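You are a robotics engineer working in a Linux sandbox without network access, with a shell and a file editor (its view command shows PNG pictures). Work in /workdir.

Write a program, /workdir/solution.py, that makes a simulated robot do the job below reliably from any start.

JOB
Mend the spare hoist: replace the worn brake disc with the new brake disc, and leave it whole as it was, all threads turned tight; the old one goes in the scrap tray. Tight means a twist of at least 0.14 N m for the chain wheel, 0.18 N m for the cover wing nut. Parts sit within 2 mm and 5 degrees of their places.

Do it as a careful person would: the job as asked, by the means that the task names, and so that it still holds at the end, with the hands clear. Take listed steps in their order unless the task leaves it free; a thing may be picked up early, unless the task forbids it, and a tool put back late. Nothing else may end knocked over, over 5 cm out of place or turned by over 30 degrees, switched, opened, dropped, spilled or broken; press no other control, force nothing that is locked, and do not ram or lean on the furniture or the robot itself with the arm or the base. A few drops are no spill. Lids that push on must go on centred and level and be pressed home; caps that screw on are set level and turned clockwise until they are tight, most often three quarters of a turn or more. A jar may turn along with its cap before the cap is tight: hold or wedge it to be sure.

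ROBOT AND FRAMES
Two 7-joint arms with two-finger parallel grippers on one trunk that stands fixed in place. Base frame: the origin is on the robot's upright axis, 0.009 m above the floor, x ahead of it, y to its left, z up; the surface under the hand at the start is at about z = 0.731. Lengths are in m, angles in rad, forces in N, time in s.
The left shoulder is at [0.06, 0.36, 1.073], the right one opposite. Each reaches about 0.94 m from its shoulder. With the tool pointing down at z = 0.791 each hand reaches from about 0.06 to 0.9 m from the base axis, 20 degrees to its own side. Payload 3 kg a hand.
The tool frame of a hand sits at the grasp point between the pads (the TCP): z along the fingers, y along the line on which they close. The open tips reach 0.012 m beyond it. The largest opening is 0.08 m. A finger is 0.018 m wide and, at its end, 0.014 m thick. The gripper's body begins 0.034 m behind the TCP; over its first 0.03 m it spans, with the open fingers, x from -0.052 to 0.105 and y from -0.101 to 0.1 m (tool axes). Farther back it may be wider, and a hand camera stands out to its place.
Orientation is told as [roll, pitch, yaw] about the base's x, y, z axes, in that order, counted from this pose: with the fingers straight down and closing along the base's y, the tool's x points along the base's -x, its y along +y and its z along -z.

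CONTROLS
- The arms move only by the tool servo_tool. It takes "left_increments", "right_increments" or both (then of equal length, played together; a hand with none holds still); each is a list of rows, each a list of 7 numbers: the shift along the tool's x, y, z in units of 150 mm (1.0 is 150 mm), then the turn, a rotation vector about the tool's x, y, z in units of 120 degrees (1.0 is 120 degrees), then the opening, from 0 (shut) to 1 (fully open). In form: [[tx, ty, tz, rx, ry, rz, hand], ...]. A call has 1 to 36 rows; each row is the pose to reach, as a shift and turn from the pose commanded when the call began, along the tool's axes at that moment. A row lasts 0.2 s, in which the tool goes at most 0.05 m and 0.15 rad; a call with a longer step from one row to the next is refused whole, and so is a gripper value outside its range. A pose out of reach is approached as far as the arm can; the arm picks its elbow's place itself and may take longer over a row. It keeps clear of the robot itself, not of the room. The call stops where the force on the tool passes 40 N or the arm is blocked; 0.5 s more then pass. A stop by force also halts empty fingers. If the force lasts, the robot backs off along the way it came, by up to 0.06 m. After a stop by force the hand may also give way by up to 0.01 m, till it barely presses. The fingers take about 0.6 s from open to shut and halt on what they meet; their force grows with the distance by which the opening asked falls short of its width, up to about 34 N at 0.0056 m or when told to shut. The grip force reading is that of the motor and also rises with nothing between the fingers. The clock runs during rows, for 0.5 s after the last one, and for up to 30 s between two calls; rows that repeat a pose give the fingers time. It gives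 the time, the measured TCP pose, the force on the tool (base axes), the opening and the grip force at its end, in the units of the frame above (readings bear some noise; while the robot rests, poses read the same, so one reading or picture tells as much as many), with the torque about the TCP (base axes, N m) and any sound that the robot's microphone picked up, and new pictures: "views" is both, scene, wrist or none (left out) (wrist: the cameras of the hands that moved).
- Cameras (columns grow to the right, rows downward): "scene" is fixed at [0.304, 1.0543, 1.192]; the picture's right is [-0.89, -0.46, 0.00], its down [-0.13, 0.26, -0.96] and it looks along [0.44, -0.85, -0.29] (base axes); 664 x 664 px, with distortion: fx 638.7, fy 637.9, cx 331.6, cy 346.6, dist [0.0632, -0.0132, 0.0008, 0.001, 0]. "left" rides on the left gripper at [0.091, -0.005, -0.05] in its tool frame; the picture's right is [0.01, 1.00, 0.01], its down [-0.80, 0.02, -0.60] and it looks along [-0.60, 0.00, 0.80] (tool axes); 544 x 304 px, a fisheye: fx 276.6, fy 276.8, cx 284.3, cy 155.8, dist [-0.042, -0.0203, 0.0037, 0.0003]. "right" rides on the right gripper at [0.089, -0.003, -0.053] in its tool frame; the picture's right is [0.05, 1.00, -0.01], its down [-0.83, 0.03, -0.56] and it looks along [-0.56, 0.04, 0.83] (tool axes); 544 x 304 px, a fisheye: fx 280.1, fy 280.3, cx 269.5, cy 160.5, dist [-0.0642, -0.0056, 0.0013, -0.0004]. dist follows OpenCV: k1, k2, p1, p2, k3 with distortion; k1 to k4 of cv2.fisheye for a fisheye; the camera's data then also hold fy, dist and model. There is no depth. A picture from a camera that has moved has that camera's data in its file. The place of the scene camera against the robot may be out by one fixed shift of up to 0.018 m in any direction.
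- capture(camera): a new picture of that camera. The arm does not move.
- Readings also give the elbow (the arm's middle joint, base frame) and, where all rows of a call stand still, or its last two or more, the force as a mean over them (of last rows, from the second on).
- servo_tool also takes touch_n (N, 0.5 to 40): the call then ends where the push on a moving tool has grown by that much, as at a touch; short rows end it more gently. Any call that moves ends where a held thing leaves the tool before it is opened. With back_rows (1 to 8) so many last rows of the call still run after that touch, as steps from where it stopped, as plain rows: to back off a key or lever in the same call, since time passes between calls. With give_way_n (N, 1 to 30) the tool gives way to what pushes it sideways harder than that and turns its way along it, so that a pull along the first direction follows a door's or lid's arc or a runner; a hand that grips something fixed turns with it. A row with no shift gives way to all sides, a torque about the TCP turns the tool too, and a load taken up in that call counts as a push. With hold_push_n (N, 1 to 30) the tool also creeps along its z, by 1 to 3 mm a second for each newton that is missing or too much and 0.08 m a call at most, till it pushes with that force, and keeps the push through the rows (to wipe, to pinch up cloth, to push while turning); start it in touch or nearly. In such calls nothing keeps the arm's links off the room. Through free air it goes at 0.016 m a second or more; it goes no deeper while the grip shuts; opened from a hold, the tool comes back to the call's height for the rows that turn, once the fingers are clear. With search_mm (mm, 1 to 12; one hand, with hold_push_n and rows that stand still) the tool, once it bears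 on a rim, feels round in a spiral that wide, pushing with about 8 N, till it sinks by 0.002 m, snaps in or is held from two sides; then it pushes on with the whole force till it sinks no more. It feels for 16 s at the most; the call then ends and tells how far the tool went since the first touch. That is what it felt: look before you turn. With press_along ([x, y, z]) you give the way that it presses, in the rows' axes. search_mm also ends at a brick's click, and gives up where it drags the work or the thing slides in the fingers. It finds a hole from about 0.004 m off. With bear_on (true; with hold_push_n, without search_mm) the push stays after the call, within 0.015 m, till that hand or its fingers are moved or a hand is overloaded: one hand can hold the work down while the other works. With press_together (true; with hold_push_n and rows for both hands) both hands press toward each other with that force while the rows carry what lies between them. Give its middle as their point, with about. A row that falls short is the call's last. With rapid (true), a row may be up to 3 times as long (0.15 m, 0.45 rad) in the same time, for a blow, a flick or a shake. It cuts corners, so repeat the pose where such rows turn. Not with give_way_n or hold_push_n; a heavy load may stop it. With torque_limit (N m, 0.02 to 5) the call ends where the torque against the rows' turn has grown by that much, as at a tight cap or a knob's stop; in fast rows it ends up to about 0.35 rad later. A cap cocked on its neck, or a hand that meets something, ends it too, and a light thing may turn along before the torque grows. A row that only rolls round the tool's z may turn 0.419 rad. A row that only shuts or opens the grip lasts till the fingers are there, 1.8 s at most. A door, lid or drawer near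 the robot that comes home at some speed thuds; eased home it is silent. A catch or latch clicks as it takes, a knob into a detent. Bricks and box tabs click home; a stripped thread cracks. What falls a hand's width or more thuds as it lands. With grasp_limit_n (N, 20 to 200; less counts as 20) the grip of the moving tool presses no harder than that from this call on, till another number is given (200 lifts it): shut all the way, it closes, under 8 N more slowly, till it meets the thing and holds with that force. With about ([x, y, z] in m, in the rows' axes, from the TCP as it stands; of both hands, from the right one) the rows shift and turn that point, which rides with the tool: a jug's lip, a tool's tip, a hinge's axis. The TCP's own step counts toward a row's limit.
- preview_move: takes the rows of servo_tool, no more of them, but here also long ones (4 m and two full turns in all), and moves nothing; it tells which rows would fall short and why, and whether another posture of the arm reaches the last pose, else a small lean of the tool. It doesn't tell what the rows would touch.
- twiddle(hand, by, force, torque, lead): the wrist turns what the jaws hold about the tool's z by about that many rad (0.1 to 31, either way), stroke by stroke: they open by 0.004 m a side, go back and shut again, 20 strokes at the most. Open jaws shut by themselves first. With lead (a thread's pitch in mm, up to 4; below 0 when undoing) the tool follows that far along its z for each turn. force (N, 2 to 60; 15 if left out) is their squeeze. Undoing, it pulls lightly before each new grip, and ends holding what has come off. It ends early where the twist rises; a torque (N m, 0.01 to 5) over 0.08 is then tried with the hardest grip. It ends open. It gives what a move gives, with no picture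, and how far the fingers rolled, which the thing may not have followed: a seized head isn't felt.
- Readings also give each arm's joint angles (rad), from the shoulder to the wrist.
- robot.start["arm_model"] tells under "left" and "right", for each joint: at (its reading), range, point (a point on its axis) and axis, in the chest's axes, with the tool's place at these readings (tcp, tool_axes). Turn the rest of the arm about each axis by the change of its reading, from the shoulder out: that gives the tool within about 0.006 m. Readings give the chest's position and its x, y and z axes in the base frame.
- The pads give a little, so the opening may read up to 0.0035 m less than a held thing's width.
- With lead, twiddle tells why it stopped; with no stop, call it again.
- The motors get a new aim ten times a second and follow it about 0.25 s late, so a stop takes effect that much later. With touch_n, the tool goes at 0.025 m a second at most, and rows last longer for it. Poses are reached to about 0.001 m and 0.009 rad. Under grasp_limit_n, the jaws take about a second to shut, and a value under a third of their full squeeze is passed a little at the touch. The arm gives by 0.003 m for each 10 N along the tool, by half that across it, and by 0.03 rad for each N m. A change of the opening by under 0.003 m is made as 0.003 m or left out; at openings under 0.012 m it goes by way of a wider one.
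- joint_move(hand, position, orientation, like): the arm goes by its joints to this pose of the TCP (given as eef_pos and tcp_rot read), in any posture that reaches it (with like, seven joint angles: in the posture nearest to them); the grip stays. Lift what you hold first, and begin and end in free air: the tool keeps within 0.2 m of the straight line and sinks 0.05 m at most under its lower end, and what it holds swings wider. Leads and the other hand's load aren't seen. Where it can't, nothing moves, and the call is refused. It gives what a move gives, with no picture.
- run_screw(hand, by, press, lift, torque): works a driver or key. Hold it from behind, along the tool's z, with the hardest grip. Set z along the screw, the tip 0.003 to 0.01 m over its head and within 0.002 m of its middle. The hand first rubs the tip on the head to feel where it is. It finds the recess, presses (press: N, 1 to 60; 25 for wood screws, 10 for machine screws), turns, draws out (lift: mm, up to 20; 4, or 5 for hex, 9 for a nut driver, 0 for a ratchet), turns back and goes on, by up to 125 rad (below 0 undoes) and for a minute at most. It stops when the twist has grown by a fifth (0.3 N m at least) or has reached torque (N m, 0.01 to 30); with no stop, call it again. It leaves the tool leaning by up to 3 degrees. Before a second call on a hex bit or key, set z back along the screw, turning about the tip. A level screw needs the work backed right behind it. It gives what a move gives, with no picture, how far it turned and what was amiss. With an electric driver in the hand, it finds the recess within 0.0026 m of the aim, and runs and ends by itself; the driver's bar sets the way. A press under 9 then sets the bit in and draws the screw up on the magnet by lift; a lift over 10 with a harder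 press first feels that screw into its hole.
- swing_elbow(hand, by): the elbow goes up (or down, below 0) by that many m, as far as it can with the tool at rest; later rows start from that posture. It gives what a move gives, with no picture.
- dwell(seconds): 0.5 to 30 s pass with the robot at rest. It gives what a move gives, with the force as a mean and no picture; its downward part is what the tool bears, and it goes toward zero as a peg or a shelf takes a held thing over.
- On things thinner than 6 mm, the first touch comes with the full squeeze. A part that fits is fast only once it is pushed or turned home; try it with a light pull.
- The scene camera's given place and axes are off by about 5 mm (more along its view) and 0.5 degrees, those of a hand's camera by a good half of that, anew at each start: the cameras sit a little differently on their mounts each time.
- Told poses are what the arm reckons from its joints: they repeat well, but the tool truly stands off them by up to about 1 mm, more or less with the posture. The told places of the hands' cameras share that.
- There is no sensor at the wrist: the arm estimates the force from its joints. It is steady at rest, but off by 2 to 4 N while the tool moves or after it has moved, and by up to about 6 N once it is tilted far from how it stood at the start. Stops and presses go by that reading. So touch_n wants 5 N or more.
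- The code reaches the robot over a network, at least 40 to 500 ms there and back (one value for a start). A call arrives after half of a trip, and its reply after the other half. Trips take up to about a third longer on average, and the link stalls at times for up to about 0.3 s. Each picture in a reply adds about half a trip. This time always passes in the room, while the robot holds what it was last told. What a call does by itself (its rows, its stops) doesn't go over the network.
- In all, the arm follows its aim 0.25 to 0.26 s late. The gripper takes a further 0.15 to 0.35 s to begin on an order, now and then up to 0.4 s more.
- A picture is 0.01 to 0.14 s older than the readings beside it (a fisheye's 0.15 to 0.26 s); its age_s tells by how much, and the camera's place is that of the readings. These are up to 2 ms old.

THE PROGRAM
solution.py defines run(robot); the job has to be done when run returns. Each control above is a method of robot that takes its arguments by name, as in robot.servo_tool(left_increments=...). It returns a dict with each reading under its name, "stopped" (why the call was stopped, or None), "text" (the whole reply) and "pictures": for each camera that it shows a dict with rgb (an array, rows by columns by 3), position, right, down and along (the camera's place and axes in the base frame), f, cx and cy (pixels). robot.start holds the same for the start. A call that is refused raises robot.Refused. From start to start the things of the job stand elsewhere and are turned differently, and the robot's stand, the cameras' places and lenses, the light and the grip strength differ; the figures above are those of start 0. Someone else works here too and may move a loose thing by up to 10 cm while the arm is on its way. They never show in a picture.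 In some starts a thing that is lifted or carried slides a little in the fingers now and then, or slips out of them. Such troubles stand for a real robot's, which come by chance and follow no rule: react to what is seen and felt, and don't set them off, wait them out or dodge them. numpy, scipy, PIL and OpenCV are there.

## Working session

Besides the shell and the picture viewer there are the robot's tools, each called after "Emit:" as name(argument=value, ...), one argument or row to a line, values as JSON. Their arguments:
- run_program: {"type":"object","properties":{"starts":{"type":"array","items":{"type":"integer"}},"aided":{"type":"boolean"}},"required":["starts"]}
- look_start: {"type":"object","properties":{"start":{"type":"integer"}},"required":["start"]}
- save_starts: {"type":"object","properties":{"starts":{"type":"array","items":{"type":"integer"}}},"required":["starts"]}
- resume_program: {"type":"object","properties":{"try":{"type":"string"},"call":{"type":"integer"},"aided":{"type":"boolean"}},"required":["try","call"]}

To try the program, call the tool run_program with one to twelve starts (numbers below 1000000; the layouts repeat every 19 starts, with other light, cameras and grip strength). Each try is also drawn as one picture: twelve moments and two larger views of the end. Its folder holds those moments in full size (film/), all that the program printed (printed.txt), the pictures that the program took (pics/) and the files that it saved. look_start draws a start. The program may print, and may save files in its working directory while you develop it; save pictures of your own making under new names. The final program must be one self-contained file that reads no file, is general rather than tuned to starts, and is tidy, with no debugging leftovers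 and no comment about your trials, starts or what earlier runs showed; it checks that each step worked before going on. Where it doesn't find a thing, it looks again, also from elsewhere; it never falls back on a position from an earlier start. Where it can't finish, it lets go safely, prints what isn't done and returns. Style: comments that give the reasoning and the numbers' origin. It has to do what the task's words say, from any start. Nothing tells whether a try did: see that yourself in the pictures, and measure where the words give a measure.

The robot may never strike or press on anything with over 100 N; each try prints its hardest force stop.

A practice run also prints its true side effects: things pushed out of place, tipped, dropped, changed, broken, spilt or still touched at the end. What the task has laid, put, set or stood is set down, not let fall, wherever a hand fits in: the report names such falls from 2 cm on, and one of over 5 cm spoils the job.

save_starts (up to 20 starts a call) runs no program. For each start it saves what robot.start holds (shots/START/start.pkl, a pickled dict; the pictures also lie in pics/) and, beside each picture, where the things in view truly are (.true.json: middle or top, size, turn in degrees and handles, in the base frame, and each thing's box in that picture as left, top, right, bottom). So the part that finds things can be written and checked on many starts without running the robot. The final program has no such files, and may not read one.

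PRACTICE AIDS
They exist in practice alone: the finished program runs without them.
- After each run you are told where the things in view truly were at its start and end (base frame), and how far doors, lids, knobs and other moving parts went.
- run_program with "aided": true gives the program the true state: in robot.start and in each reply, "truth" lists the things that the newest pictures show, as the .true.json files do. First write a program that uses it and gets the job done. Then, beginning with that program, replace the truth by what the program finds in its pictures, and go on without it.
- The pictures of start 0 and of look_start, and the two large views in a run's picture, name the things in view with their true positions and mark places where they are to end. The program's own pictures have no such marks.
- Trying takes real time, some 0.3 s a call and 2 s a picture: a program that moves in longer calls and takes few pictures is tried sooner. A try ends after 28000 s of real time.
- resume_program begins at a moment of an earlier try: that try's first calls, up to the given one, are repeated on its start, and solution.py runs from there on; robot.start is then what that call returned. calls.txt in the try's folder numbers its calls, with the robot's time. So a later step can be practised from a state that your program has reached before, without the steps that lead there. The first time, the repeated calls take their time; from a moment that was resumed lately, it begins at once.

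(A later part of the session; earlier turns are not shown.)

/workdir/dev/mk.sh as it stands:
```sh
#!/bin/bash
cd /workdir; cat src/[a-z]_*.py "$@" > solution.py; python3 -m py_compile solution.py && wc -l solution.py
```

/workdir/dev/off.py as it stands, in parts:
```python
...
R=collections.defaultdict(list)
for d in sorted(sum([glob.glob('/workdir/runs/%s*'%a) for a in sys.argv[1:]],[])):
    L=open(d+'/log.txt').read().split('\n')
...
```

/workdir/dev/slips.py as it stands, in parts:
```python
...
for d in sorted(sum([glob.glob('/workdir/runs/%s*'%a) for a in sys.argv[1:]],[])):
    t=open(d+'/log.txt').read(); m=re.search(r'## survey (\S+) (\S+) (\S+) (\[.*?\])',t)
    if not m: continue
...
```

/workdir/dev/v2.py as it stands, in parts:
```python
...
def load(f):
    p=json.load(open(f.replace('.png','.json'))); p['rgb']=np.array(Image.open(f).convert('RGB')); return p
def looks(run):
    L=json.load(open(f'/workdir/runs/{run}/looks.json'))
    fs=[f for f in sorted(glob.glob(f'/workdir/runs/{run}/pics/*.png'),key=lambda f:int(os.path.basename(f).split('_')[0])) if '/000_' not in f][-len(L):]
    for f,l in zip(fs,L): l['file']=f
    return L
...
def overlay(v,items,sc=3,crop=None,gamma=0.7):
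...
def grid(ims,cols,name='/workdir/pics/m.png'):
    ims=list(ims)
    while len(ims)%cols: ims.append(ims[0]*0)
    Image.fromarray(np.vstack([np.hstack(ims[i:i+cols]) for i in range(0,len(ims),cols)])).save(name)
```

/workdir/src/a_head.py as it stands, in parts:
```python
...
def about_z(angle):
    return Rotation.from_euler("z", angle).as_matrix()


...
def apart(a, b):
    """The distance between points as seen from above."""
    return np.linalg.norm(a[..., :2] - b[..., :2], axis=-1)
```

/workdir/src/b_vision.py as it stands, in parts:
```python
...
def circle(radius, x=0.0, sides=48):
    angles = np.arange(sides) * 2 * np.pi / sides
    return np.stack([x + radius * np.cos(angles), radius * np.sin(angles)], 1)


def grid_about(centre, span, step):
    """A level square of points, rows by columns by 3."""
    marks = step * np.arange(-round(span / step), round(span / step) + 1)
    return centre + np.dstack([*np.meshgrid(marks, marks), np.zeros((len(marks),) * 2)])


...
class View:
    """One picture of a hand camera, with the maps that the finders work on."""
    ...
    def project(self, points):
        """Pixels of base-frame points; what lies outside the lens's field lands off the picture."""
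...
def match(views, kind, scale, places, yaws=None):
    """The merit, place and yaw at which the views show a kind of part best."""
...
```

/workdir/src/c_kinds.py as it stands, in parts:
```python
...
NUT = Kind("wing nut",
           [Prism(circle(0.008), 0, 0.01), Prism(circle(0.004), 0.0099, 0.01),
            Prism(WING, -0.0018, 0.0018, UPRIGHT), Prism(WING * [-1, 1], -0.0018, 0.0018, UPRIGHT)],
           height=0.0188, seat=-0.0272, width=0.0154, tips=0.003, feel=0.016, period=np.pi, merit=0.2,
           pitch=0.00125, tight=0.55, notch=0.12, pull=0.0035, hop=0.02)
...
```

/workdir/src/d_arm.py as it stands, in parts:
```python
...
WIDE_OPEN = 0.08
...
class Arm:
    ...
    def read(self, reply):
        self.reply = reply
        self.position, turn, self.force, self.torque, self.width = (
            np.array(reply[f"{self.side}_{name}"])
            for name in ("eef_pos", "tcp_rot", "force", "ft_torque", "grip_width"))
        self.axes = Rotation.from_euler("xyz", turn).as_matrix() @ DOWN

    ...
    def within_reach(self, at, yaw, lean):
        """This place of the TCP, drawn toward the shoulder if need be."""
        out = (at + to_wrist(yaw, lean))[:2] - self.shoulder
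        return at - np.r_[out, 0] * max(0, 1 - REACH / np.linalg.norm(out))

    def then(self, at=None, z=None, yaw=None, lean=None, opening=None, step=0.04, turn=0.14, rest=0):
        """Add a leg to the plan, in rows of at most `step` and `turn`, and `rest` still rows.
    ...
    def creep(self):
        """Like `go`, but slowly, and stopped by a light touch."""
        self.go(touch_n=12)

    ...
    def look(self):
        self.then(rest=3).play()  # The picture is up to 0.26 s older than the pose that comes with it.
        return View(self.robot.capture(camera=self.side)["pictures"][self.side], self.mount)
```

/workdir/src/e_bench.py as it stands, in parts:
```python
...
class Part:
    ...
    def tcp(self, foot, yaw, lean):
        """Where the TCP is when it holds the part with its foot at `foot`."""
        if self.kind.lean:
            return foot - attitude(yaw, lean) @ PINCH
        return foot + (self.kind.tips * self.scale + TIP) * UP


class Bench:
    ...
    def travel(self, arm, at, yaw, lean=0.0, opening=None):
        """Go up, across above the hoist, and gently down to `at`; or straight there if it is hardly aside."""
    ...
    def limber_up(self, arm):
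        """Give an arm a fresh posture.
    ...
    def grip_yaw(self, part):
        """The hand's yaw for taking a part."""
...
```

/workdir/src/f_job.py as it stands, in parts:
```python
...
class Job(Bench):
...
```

View /workdir/pics/m.png

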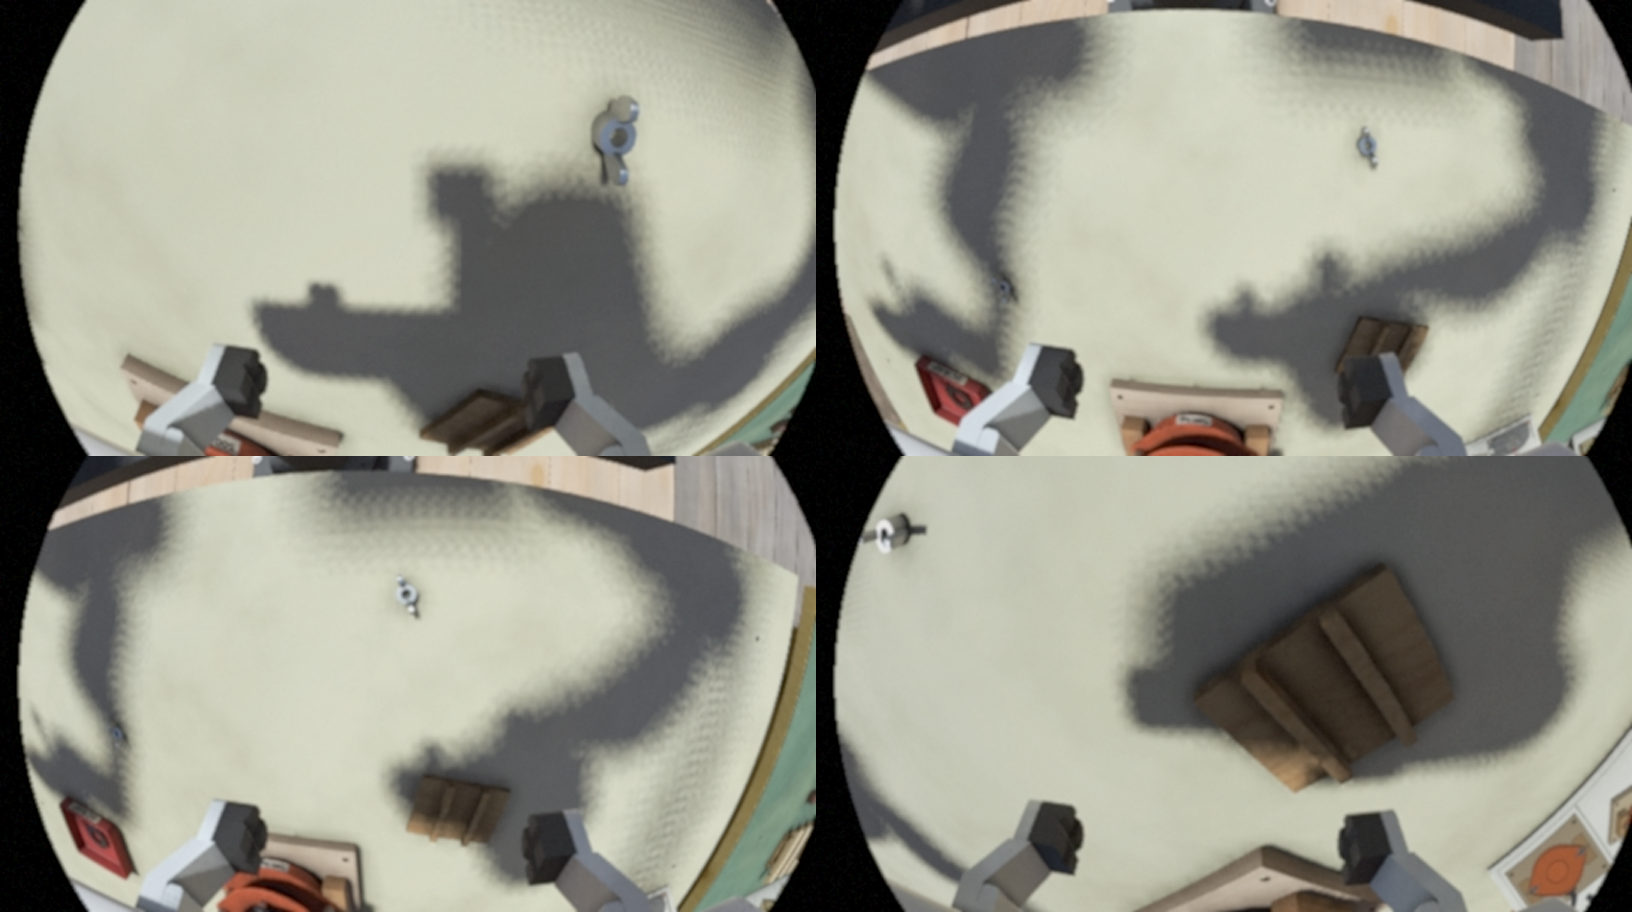

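```bash
cd /workdir && for s in 141 145; do f=runs/039_start$s/log.txt; grep '## survey' $f | cut -c1-150; n=$(grep -n 'TROUBLE.*not to be seen' $f | head -1 | cut -d: -f1); sed -n "$((n-75)),$((n+45))p" $f | grep '## match\|## fit\|TROUBLE'; done
```

```text
## survey 0.9719 -1.5453 0.7329 [0.7036, 0.1235, 0.8894] [0.7039, 0.1242, 0.8894] [0.4236, 0.0535] [0.4136, 0.1735] [0.4236, -0.0965] [0.5136, 0.0135]
## match wing nut 1 0.1738 [0.4191, 0.0549, 0.7329] 0.13
## match wing nut 2 0.2409 [0.4261, 0.0539, 0.7329] 0.26
## match wing nut 1 0.1722 [0.4251, 0.0539, 0.7329] 3.12
## match wing nut 2 0.1284 [0.2681, -0.0681, 0.7329] 0.26
## match wing nut 1 0.0704 [0.2521, -0.0931, 0.7329] 1.69
## match wing nut 2 0.1576 [0.5121, 0.3259, 0.7329] 2.6
## match wing nut 1 0.178 [0.5091, 0.3309, 0.7329] 1.04
## match wing nut 2 0.1616 [0.3181, -0.3041, 0.7329] 0.78
## match wing nut 1 0.1381 [0.3131, -0.3251, 0.7329] 1.95
## TROUBLE screw_on/take_up/locate the wing nut is not to be seen
## match wing nut 1 0.2452 [0.4241, 0.0529, 0.7329] 0.39
## fit wing nut [0.4244, 0.0536, 0.7329, 0.3187, 0.9719]
## survey 0.9641 -1.6816 0.7456 [0.7642, 0.0629, 0.9008] [0.764, 0.0628, 0.9008] [0.4842, -0.0071] [0.4842, 0.1329] [0.4742, -0.1471] [0.5742, -0.0471
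## match wing nut 1 0.1976 [0.4848, -0.0073, 0.7456] 0.26
## match wing nut 2 0.1509 [0.4868, -0.0073, 0.7456] 2.99
## match wing nut 1 0.1772 [0.4848, -0.0063, 0.7456] 0.13
## match wing nut 2 0.1254 [0.1608, 0.0267, 0.7456] 1.04
## match wing nut 1 0.1019 [0.1478, 0.0417, 0.7456] 1.69
## match wing nut 2 0.141 [0.4748, 0.1427, 0.7456] 0.26
## match wing nut 1 0.1283 [0.4718, 0.1267, 0.7456] 0.0
## match wing nut 2 0.1326 [0.6388, -0.2053, 0.7456] 1.69
## match wing nut 1 0.1153 [0.6558, -0.2053, 0.7456] 0.91
## TROUBLE screw_on/take_up/locate the wing nut is not to be seen
## match wing nut 1 0.3938 [0.4858, -0.0083, 0.7456] 0.26
## fit wing nut [0.4854, -0.0079, 0.7456, 0.2334, 0.9641]
```

```bash
cd /workdir && f=runs/039_start141/log.txt; n=$(grep -n 'TROUBLE.*go on' $f | head -1 | cut -d: -f1); sed -n "$((n-17)),$((n+8))p" $f | sed 's/, /,/g' | cut -c1-220;  sed -n "$((n+8)),$((n+40))p" $f | grep 'fit\|slip_on' | sed 's/, /,/g' | cut -c1-220; echo; f=runs/039_start146/log.txt; n=$(grep -n 'TROUBLE' $f | head -1 | cut -d: -f1); sed -n "$((n-10)),$((n))p" $f | sed 's/, /,/g' | cut -c1-200; grep 'fit new\|feel new\|## survey' $f | cut -c1-150;  n=$(grep -n 'TROUBLE' $f | tail -1 | cut -d: -f1); sed -n "$((n-12)),$((n+3))p" $f | sed 's/, /,/g; s/hand out of reach,approached as far as the arm can//' | cut -c1-260
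```

```text
1000 L locate/look_closely/travel/creep p=[0.4241,-0.0964,0.8362] r=[-0.005,0.0,0.024] F=[-1.2,-0.4,-1.1] Tz=-0.06 w=0.0799/0 j=[0.3,-0.3,0.6,1.1]   
1002 L take_up/locate/look_closely/look p=[0.4241,-0.0963,0.8362] r=[-0.005,0.0,0.024] F=[-1.2,-0.4,-1.3] Tz=-0.06 w=0.0799/0 j=[0.3,-0.3,0.6,1.1]   
## look 27
## match cover 1 0.5104 [0.4245,-0.0968,0.7329] 1.56
## fit cover [0.4241,-0.0971,0.7329,1.597,0.9719]
1004 L lay_on/take_up/travel/creep p=[0.424,-0.097,0.8059] r=[0.004,0.004,0.024] F=[-0.2,0.5,-0.4] Tz=0.12 w=0.0729/0 j=[0.3,-0.3,0.6,1.1]   
1006 L lay_on/take_up/creep p=[0.4243,-0.0971,0.776] r=[0.004,0.004,0.024] F=[1.2,0.3,-1.3] Tz=-0.01 w=0.0729/0 j=[0.3,-0.3,0.5,1.1]   
1008 L lay_on/take_up/shut p=[0.4242,-0.0968,0.776] r=[-0.006,0.0,0.024] F=[-0.1,-1.0,-1.1] Tz=-0.10 w=0.0479/15 j=[0.3,-0.3,0.5,1.1]   
1012 L lay_on/take_up p=[0.4233,-0.0966,0.9494] r=[-0.006,0.0,0.024] F=[0.5,-0.3,-3.2] Tz=-0.02 w=0.0475/20 j=[0.4,-0.1,0.8,1.0]   
1013 L lay_on/take_up/shut p=[0.4235,-0.0966,0.9497] r=[-0.006,0.0,0.024] F=[0.9,0.6,-3.2] Tz=-0.02 w=0.0475/20 j=[0.4,-0.1,0.8,1.0]   
1016 L lay_on/slip_on/travel p=[0.7033,0.1237,0.9503] r=[0.002,-0.007,0.028] F=[0.3,0.6,-4.1] Tz=-0.16 w=0.0475/20 j=[0.2,-0.1,1.0,0.5]   
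1017 L lay_on/slip_on/travel/creep p=[0.7037,0.1236,0.9407] r=[-0.002,0.002,0.028] F=[0.4,-0.8,-2.6] Tz=-0.08 w=0.0475/20 j=[0.2,-0.1,1.0,0.5]   
1018 L lay_on/slip_on p=[0.7037,0.1237,0.9408] r=[-0.002,0.002,0.028] F=[0.4,-0.7,-2.6] Tz=-0.08 w=0.0475/20 j=[0.2,-0.1,1.0,0.5]   
1025 L lay_on/slip_on/touch p=[0.7042,0.1236,0.9095] r=[-0.002,0.002,0.028] F=[1.6,-0.4,-2.7] Tz=-0.26 w=0.0475/20 j=[0.2,-0.2,0.9,0.5] TOUCH  
1027 L lay_on/slip_on/touch p=[0.7043,0.1239,0.9094] r=[-0.002,0.0,0.028] F=[0.6,-0.6,-1.1] Tz=-0.13 w=0.0475/20 j=[0.2,-0.2,0.9,0.5] TOUCH  
1044 L lay_on/slip_on p=[0.7088,0.1218,0.9077] r=[0.005,-0.007,0.037] F=[1.2,4.2,7.2] Tz=0.05 w=0.0475/20 j=[0.2,-0.2,0.9,0.5]  ['went: [0.005,-0.002,-0.0018]'] 
1051 L lay_on/slip_on p=[0.7126,0.1263,0.9012] r=[-0.087,0.004,-0.017] F=[2.7,-0.6,-3.5] Tz=-0.15 w=0.0472/18 j=[0.2,-0.1,0.9,0.4] it sank and bears again,or is held from two sides; the comm ['went: [0.0038,0.0044,-0.006
## TROUBLE lay_on/slip_on it does not go on
1053 L free_hand/comes_up p=[0.7127,0.1257,0.9077] r=[-0.002,0.003,0.028] F=[-0.9,-0.1,-2.0] Tz=-0.24 w=0.0472/19 j=[0.2,-0.1,0.9,0.5]   
1055 L free_hand p=[0.7133,0.1263,0.9494] r=[-0.003,0.0,0.028] F=[-0.4,-0.2,-4.1] Tz=-0.15 w=0.0472/18 j=[0.2,-0.1,1.0,0.4]   
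1058 L free_hand/set_down/travel p=[0.4236,-0.0976,0.949] r=[-0.002,0.002,0.028] F=[0.5,0.7,-4.6] Tz=-0.13 w=0.0472/19 j=[0.4,-0.1,0.8,1.0]   
1065 L free_hand/set_down/travel/creep p=[0.4239,-0.0964,0.8006] r=[-0.002,0.0,0.028] F=[0.7,0.2,-1.4] Tz=0.05 w=0.0472/19 j=[0.3,-0.3,0.5,1.1]   
1070 L free_hand/set_down/touch p=[0.4243,-0.0968,0.7783] r=[0.0,0.0,0.026] F=[0.1,-1.6,-1.8] Tz=0.05 w=0.0472/18 j=[0.3,-0.3,0.5,1.1] TOUCH  
1072 L free_hand/set_down/touch p=[0.4242,-0.0965,0.7783] r=[0.0,-0.002,0.026] F=[0.7,-1.6,-0.5] Tz=0.06 w=0.0472/18 j=[0.3,-0.3,0.5,1.1] TOUCH  
1073 L free_hand/set_down/let_go/open_to p=[0.4242,-0.0964,0.7783] r=[0.0,-0.002,0.026] F=[1.2,-1.6,0.9] Tz=-0.04 w=0.0611/0 j=[0.3,-0.3,0.5,1.1]   
1075 L free_hand/set_down p=[0.4238,-0.0962,0.8277] r=[0.0,0.0,0.026] F=[-0.9,-0.6,-1.3] Tz=-0.15 w=0.0611/0 j=[0.3,-0.3,0.6,1.1]   
## fit cover [0.4247,-0.0936,0.7329,1.7645,0.9719]
1115 L lay_on/slip_on/travel p=[0.7042,0.1226,0.9501] r=[0.006,-0.004,0.03] F=[0.4,0.3,-2.7] Tz=-0.11 w=0.0479/21 j=[0.2,-0.1,1.0,0.5]   
1116 L lay_on/slip_on/travel/creep p=[0.7036,0.1233,0.9402] r=[0.0,0.005,0.021] F=[1.9,0.8,-3.2] Tz=0.08 w=0.0479/21 j=[0.2,-0.1,1.0,0.5]   
1118 L lay_on/slip_on p=[0.7036,0.1233,0.9404] r=[0.0,0.005,0.021] F=[1.9,0.8,-3.4] Tz=0.08 w=0.0479/20 j=[0.2,-0.1,1.0,0.5]   
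1124 L lay_on/slip_on/touch p=[0.7045,0.1235,0.9058] r=[0.004,-0.003,0.03] F=[0.3,-0.3,-1.1] Tz=0.08 w=0.0479/20 j=[0.2,-0.2,0.9,0.5] TOUCH  
1128 L lay_on/slip_on/touch p=[0.7039,0.1232,0.8907] r=[0.004,-0.003,0.03] F=[-1.1,-0.2,-2.0] Tz=0.07 w=0.0479/21 j=[0.2,-0.2,0.9,0.5] TOUCH  
1130 L lay_on/slip_on/touch p=[0.704,0.123,0.8906] r=[0.004,-0.003,0.03] F=[-0.6,0.0,-0.9] Tz=-0.02 w=0.0479/20 j=[0.2,-0.2,0.9,0.5] TOUCH  

## look 24
## match new disc 1 0.5013 [0.581,0.2571,0.7527] 0.0
## fit new disc [0.581,0.2575,0.7527,0.0059,0.9971]
685 L straddle_disc/feel_top/travel/creep p=[0.581,0.2574,0.7864] r=[0.003,0.579,-2.836] F=[1.0,2.5,-0.8] Tz=0.02 w=0.0369/0 j=[-2.2,-2.1,0.8,-1.1]   
688 L take_up/straddle_disc/feel_top/touch p=[0.5809,0.2565,0.7749] r=[0.003,0.579,-2.836] F=[-0.5,4.1,-0.9] Tz=-0.14 w=0.0369/0 j=[-2.2,-2.1,0.8,-1.1] TOUCH  
690 L take_up/straddle_disc/feel_top/touch p=[0.5807,0.2563,0.7745] r=[0.002,0.579,-2.836] F=[2.5,4.3,0.9] Tz=-0.05 w=0.0372/0 j=[-2.2,-2.1,0.8,-1.1] TOUCH  
## feel new disc 0.2 entry 0.0
691 L lay_on/take_up/straddle_disc/open_to p=[0.5811,0.2571,0.777] r=[0.003,0.579,-2.836] F=[0.7,4.1,-2.4] Tz=0.08 w=0.0601/0 j=[-2.2,-2.1,0.8,-1.1]   
694 L lay_on/take_up/straddle_disc p=[0.5813,0.2571,0.769] r=[0.003,0.579,-2.836] F=[0.9,4.4,2.2] Tz=0.06 w=0.0601/0 j=[-2.2,-2.1,0.8,-1.1]   
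696 L lay_on/take_up/shut p=[0.581,0.2567,0.7692] r=[0.003,0.574,-2.843] F=[0.8,2.8,-0.7] Tz=0.16 w=0.0/30 j=[-2.2,-2.1,0.8,-1.1]   
## TROUBLE lay_on/take_up/shut the fingers did not close on it squarely
## fit new disc [0.581, 0.2571, 0.7527, 0.0102, 0.9971]
## survey 0.9971 -1.5432 0.7367 [0.6724, 0.0953, 0.8972] [0.6718, 0.0951, 0.8972] [0.4224, 0.1953] [0.4824, -0.1047] [0.4224, 0.3353] [0.4824, -0.0147
## fit new disc [0.581, 0.2575, 0.7527, 0.0059, 0.9971]
## feel new disc 0.2 entry 0.0
## fit new disc [0.6479, 0.3007, 0.7367, -0.002, 0.9971]
## feel new disc 5.1 entry 0.0
## feel new disc 0.4 entry 0.0
1265 L screw_on/twists_tight/let_go/open_to p=[0.6707,0.159,0.8858] r=[-0.002,0.001,0.417] F=[2.7,1.3,0.4] Tz=0.36 w=0.0295/0 j=[-2.2,-0.8,1.0,1.2]   
## twist 0.3625
1274 L screw_on/check_seat/feel_top/travel p=[0.6712,0.1588,0.9572] r=[0.002,-0.002,-1.154] F=[1.8,0.9,0.1] Tz=0.24 w=0.0155/0 j=[-1.9,-0.9,1.2,-0.3]   
1277 L check_seat/feel_top/travel/creep p=[0.6706,0.1585,0.9136] r=[0.002,-0.002,-1.154] F=[2.1,-0.2,-1.1] Tz=0.26 w=0.0155/0 j=[-1.9,-1.0,1.2,-0.3]   
1280 L screw_on/check_seat/feel_top/touch p=[0.6706,0.1586,0.9015] r=[0.0,-0.002,-1.154] F=[2.2,1.7,0.9] Tz=0.37 w=0.0155/0 j=[-1.9,-1.0,1.2,-0.3] TOUCH  
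1282 L screw_on/check_seat/feel_top/touch p=[0.6707,0.1586,0.9015] r=[0.0,-0.002,-1.154] F=[2.8,1.9,1.1] Tz=0.37 w=0.0155/0 j=[-1.9,-1.0,1.2,-0.3] TOUCH  
## feel wing nut -0.1 entry 0.0064
1283 L screw_on/check_seat p=[0.6706,0.1589,0.9572] r=[0.002,-0.002,-1.154] F=[2.7,1.1,-2.3] Tz=0.31 w=0.0155/0 j=[-1.9,-0.9,1.2,-0.3]   
1287 L take_up/locate/look_closely/travel p=[0.4832,-0.1023,0.9588] r=[-0.008,0.0,0.098] F=[0.8,0.7,-1.1] Tz=0.22 w=0.08/0 j=[-1.6,-1.3,1.5,1.6]   
1288 L take_up/locate/look_closely/travel p=[0.4832,-0.1023,0.9588] r=[-0.008,0.0,0.098] F=[0.8,0.7,-1.2] Tz=0.23 w=0.08/0 j=[-1.6,-1.3,1.5,1.6]  ['left : row 1 (row 1: joint 1 at its end (1 is at the shoulder); short by 0.004 m and 0.017 rad)'] 
1289 L take_up/locate/look_closely/travel p=[0.4844,-0.1015,0.9578] r=[-0.008,0.0,0.098] F=[1.3,0.8,-1.4] Tz=0.34 w=0.08/0 j=[-1.6,-1.3,1.5,1.6]   
1290 L take_up/locate/look_closely/travel p=[0.4853,-0.1014,0.9577] r=[-0.009,0.0,0.106] F=[1.3,-0.6,-1.7] Tz=0.31 w=0.08/0 j=[-1.6,-1.3,1.5,1.6]  ['left : row 1 (row 1: joint 1 at its end (1 is at the shoulder); short by 0.004 m and 0.0 rad)'] 
## TROUBLE take_up/locate/look_closely/travel the left hand cannot reach [ 0.483 -0.104  0.957]
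1291 L free_hand/let_go/open_to p=[0.4861,-0.1001,0.9584] r=[0.0,-0.002,0.106] F=[1.9,1.4,-0.6] Tz=0.30 w=0.08/0 j=[-1.6,-1.3,1.5,1.6]   
1292 L free_hand p=[0.4862,-0.1,0.9584] r=[0.0,-0.002,0.106] F=[1.9,1.4,-0.6] Tz=0.31 w=0.08/0 j=[-1.6,-1.3,1.5,1.6]   
1294 L free_hand p=[0.4873,-0.1005,0.9581] r=[0.0,-0.002,0.106] F=[2.7,2.0,-1.0] Tz=0.26 w=0.08/0 j=[-1.6,-1.3,1.5,1.6]   
```

```bash
cd /workdir && cat > dev/t19.py <<'EOF'
exec(open('/workdir/dev/v2.py').read())
ims=[]
for run,ks in (('039_start146',(24,25,28)),):
  L=looks(run)
  for k in ks:
    v=View(load(L[k]['file']),np.array(L[k]['mount'])); ims.append(overlay(v,[],sc=1))
import re
for run in ('039_start141','039_start145'):
  t=open(f'/workdir/runs/{run}/log.txt').read(); L=looks(run)
  ks=[int(m[1]) for m in re.finditer(r'## look (\d+)\n## match wing nut 1 (0.1738|0.1722|0.2452|0.1976|0.1772|0.3938)',t)]
  for k in ks[-3:]:
    v=View(load(L[k]['file']),np.array(L[k]['mount'])); ims.append(overlay(v,[],sc=1))
grid(ims,3)
EOF
python3 dev/t19.py; grep -A1 '## look 2[4-9]' runs/039_start146/log.txt | grep '##'
```

```text
## look 24
## match new disc 1 0.5013 [0.581, 0.2571, 0.7527] 0.0
## look 25
## match new disc 1 0.0667 [0.569, 0.2325, 0.7527] 0.0
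## look 26
## look 27
## match new disc 2 0.3907 [0.653, 0.3015, 0.7367] 0.0
## look 28
## match new disc 1 0.3467 [0.648, 0.3005, 0.7367] 0.0
## look 29
## match chain wheel 1 0.5495 [0.4815, 0.0952, 0.7367] 0.0
```

View /workdir/pics/m.png

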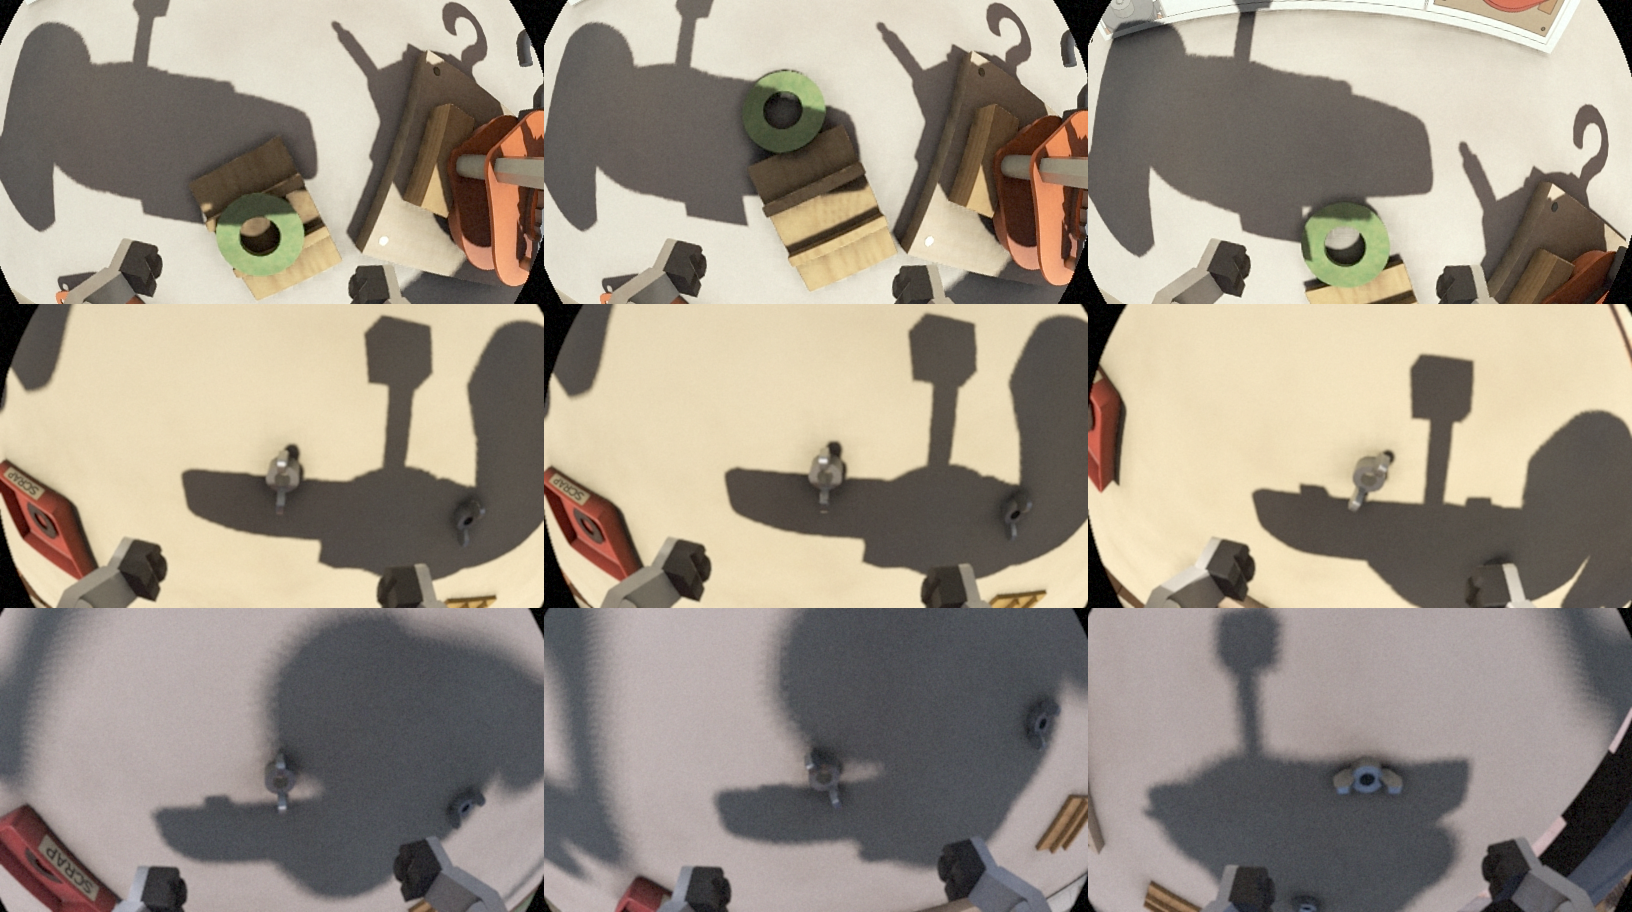

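```bash
cd /workdir && nproc && cat > dev/nutset.py <<'EOF'
exec(open('/workdir/dev/v2.py').read())
import re
def nutset(prefixes=('032','033','034','036','039'),name='wing nut'):
    out=[]
    for d in sorted(sum([glob.glob('/workdir/runs/%s*'%a) for a in prefixes],[])):
        run=d.split('/')[-1]; T=open(d+'/log.txt').read()
        m=re.search(r'## survey (\S+) (\S+) (\S+) (\[.*?\])',T)
        if not m: continue
        scale,table,dome=float(m[1]),float(m[3]),np.array(eval(m[4]))
        L=looks(run); k=-1; fits=[]; rest=None; tray=None
        for l in T.split('\n'):
            if l.startswith('## look'): k=int(l.split()[2])
            if l.startswith('## trays ['): tray=np.array(eval(l[9:l.index(']')+1]))
            if l.startswith('## fit'):
                st=np.array(eval(l[l.index('['):])); nm=l[7:l.index('[')-1]
                if nm=='new disc' and rest is None: rest=st[:3]
                if abs(st[2]-table)<0.003: fits.append((k,nm,st))
        items={}
        for i,(k0,n0,s0) in enumerate(fits):
            for k1,n1,s1 in fits[i+1:]:
                if n0==n1==name and apart(s0,s1)<0.003:
                    for k in range(k0,k1+1): items.setdefault(k,{})[tuple(s0[:2].round(2))]=s0
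        for k,v in items.items():
            out.append(dict(run=run,k=k,file=L[k]['file'],mount=np.array(L[k]['mount']),tag=L[k]['tag'],nuts=list(v.values()),scale=scale,table=table,dome=dome,rest=rest,tray=tray,others=[(n,s) for _,n,s in fits]))
    return out
EOF
cat > dev/t20.py <<'EOF'
exec(open('/workdir/dev/nutset.py').read())
from multiprocessing import Pool
S=nutset()
def ev(it):
    v=View(load(it['file']),it['mount']); res=[]
    for s in it['nuts']:
        px=v.project(s[None,:3]+[0,0,0.008])[0]
        if not (25<px[0]<520 and 15<px[1]<225): continue
        m,p,y=match([v],NUT,it['scale'],grid_about(s[:3],0.004,0.002))
        res.append((np.linalg.norm(v.eye-s[:3]),np.degrees(np.arctan2(apart(v.eye,s[:3]),v.eye[2]-s[2])),m))
    return res
R=np.array(sum(Pool(4).map(ev,S),[])); print(len(S),len(R))
for lo,hi in ((0,.17),(.17,.21),(.21,.26),(.26,.33),(.33,.45),(.45,1)):
    q=R[(R[:,0]>lo)&(R[:,0]<=hi)]
    if len(q): print(lo,hi,len(q),'angle',np.median(q[:,1]).round(),np.percentile(q[:,2],[0,5,25,50,90]))
EOF
OMP_NUM_THREADS=1 python3 dev/t20.py
```

```text
2
699 462
0 0.17 226 angle 35.0 [0.16 0.2  0.26 0.3  0.39]
0.17 0.21 47 angle 48.0 [0.18 0.19 0.22 0.27 0.37]
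0.21 0.26 111 angle 51.0 [0.06 0.15 0.22 0.28 0.38]
0.26 0.33 28 angle 22.0 [0.15 0.18 0.21 0.27 0.36]
0.33 0.45 44 angle 36.0 [0.1  0.12 0.21 0.25 0.31]
0.45 1 6 angle 53.0 [0.1  0.11 0.15 0.2  0.29]
```

```bash
cd /workdir && cat > dev/t21.py <<'EOF'
exec(open('/workdir/dev/nutset.py').read())
from multiprocessing import Pool
S=[s for s in nutset() if 'locate/' in s['tag']]
rng=np.random.default_rng(0); S=[s for s in S if 'look_round' in s['tag']][::2]+list(rng.permutation([s for s in S if 'look_round' not in s['tag']])[:60])
def ev(it):
    v=View(load(it['file']),it['mount'])
    c=v.eye+v.axes[:,2]*(it['table']-v.eye[2])/v.axes[2,2]
    P=grid_about(c,0.12,0.002).reshape(-1,3)
    for p,r in [(it['dome'],0.11),(it['rest'],0.07),(it['tray'],0.11)]+[(s,{'cover':0.11,'chain wheel':0.08}.get(n,0.035)) for n,s in it['others']]: P=P[apart(P,p)>r]
    t=time.time(); m,p,y=match([v],NUT,it['scale'],P)
    return m,it['run'],it['k'],np.linalg.norm(v.eye-p),time.time()-t,overlay(v,[(NUT.shape,p,about_z(y),it['scale'])],sc=2,crop=(200,200)),'round' in it['tag']
R=sorted(Pool(2).map(ev,S),key=lambda r:-r[0])
for k in (0,1): print(sum(r[6]==k for r in R),np.percentile([r[0] for r in R if r[6]==k],[50,75,90,100]),np.mean([r[4] for r in R]))
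print([(round(float(r[0]),2),round(float(r[3]),2)) for r in R[:24]])
grid([r[5] for r in R[:24]],8)
EOF
OMP_NUM_THREADS=1 timeout 570 python3 dev/t21.py
```

```text
60 [0.16 0.18 0.19 0.25] 0.9832469952570928
17 [0.17 0.19 0.2  0.24] 0.9832469952570928
[(0.25, 0.24), (0.24, 0.33), (0.23, 0.27), (0.21, 0.27), (0.2, 0.31), (0.2, 0.24), (0.2, 0.32), (0.2, 0.34), (0.19, 0.22), (0.19, 0.33), (0.19, 0.23), (0.19, 0.4), (0.19, 0.28), (0.19, 0.21), (0.19, 0.23), (0.19, 0.24), (0.19, 0.22), (0.18, 0.32), (0.18, 0.39), (0.18, 0.23), (0.18, 0.27), (0.18, 0.22), (0.18, 0.23), (0.18, 0.28)]
```

View /workdir/pics/m.png

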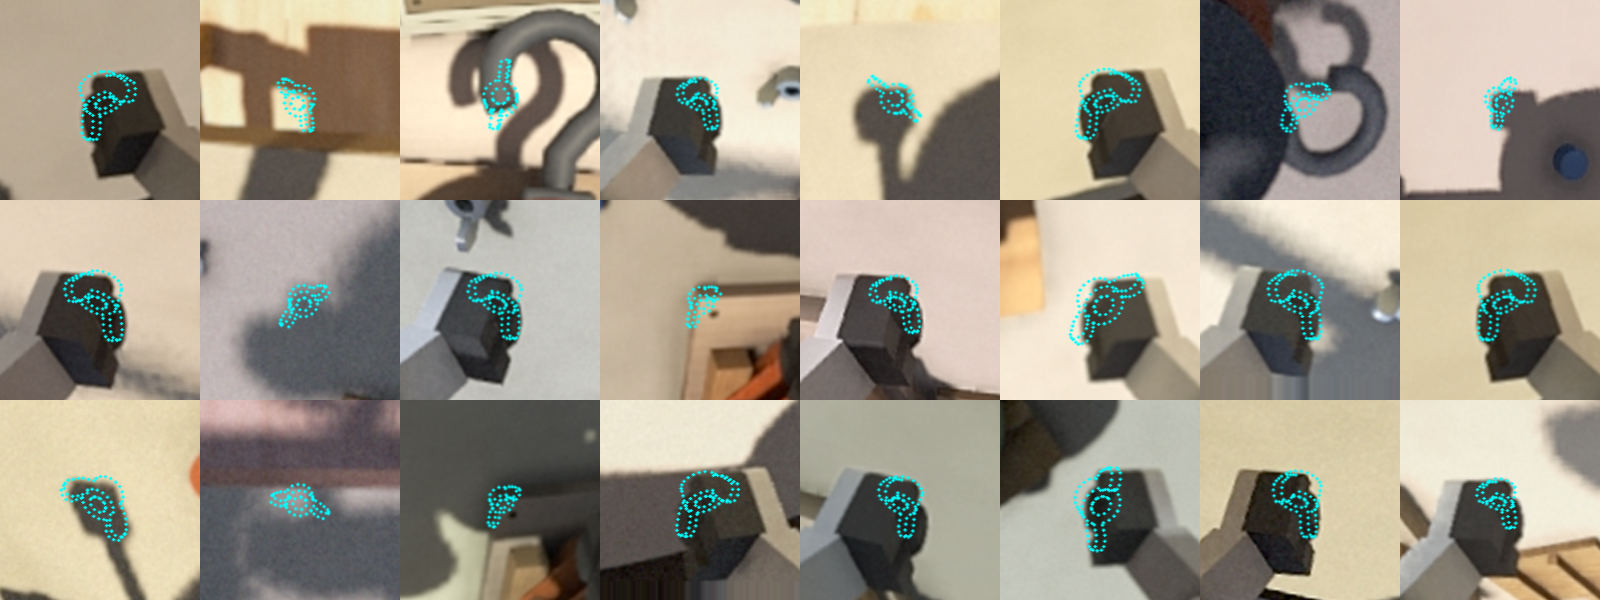

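```bash
cd /workdir && cat > dev/collect1.py <<'EOF'


# data collection: nuts on the table from several viewpoints
def _collect(job,_):
    rng=np.random.default_rng(int(job.dome[0]*1e6)); rec=[]
    for nut in job.parts[:2]:
        arm=nut.arm; job.limber_up(arm)
        for rep in range(2):
            a=rng.uniform(0,6.28); about=nut.place+rng.uniform(0.06,0.1)*np.array([np.cos(a),np.sin(a),0]); ks=[]
            for aside in circle(0.05,sides=3):
                at=np.r_[[np.clip(about[0],0.33,job.dome[0])-0.03,about[1]]+aside,job.travel_height]
                job.travel(arm,arm.within_reach(at,0,0.25),0,0.25,0); arm.look(); ks.append(len(_LOOKS)-1)
            rec.append(dict(kind='high',ks=ks,about=about.tolist(),nut=np.r_[nut.place,nut.yaw].tolist()))
        for kind,place in (('true',nut.place),('false',nut.place+[-0.03,0.07,0])):
            yaw=job.grip_yaw(nut); ks=[]
            for sh in ([0,0,0.06],[0.025,0.02,0.05]):
                job.travel(arm,nut.tcp(place,yaw,0)+about_z(yaw)@sh,yaw,0,WIDE_OPEN) if not ks else arm.then(nut.tcp(place,yaw,0)+about_z(yaw)@sh).creep()
                arm.look(); ks.append(len(_LOOKS)-1)
            rec.append(dict(kind=kind,ks=ks,about=place.tolist(),nut=np.r_[nut.place,nut.yaw].tolist()))
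    _json.dump(dict(rec=rec,scale=job.scale,table=job.table,dome=job.dome.tolist(),tray=job.tray.tolist(),parts=[p.place.tolist() for p in job.parts]),open('rec.json','w'))
_steps=Job.steps
def _st(self):
    def collect(p): _collect(self,p)
    return _steps(self)[:2]+[(collect,self.parts[0])]
Job.steps=_st
EOF
dev/mk.sh dev/log2.py dev/collect1.py
```

```text
1165 solution.py
```

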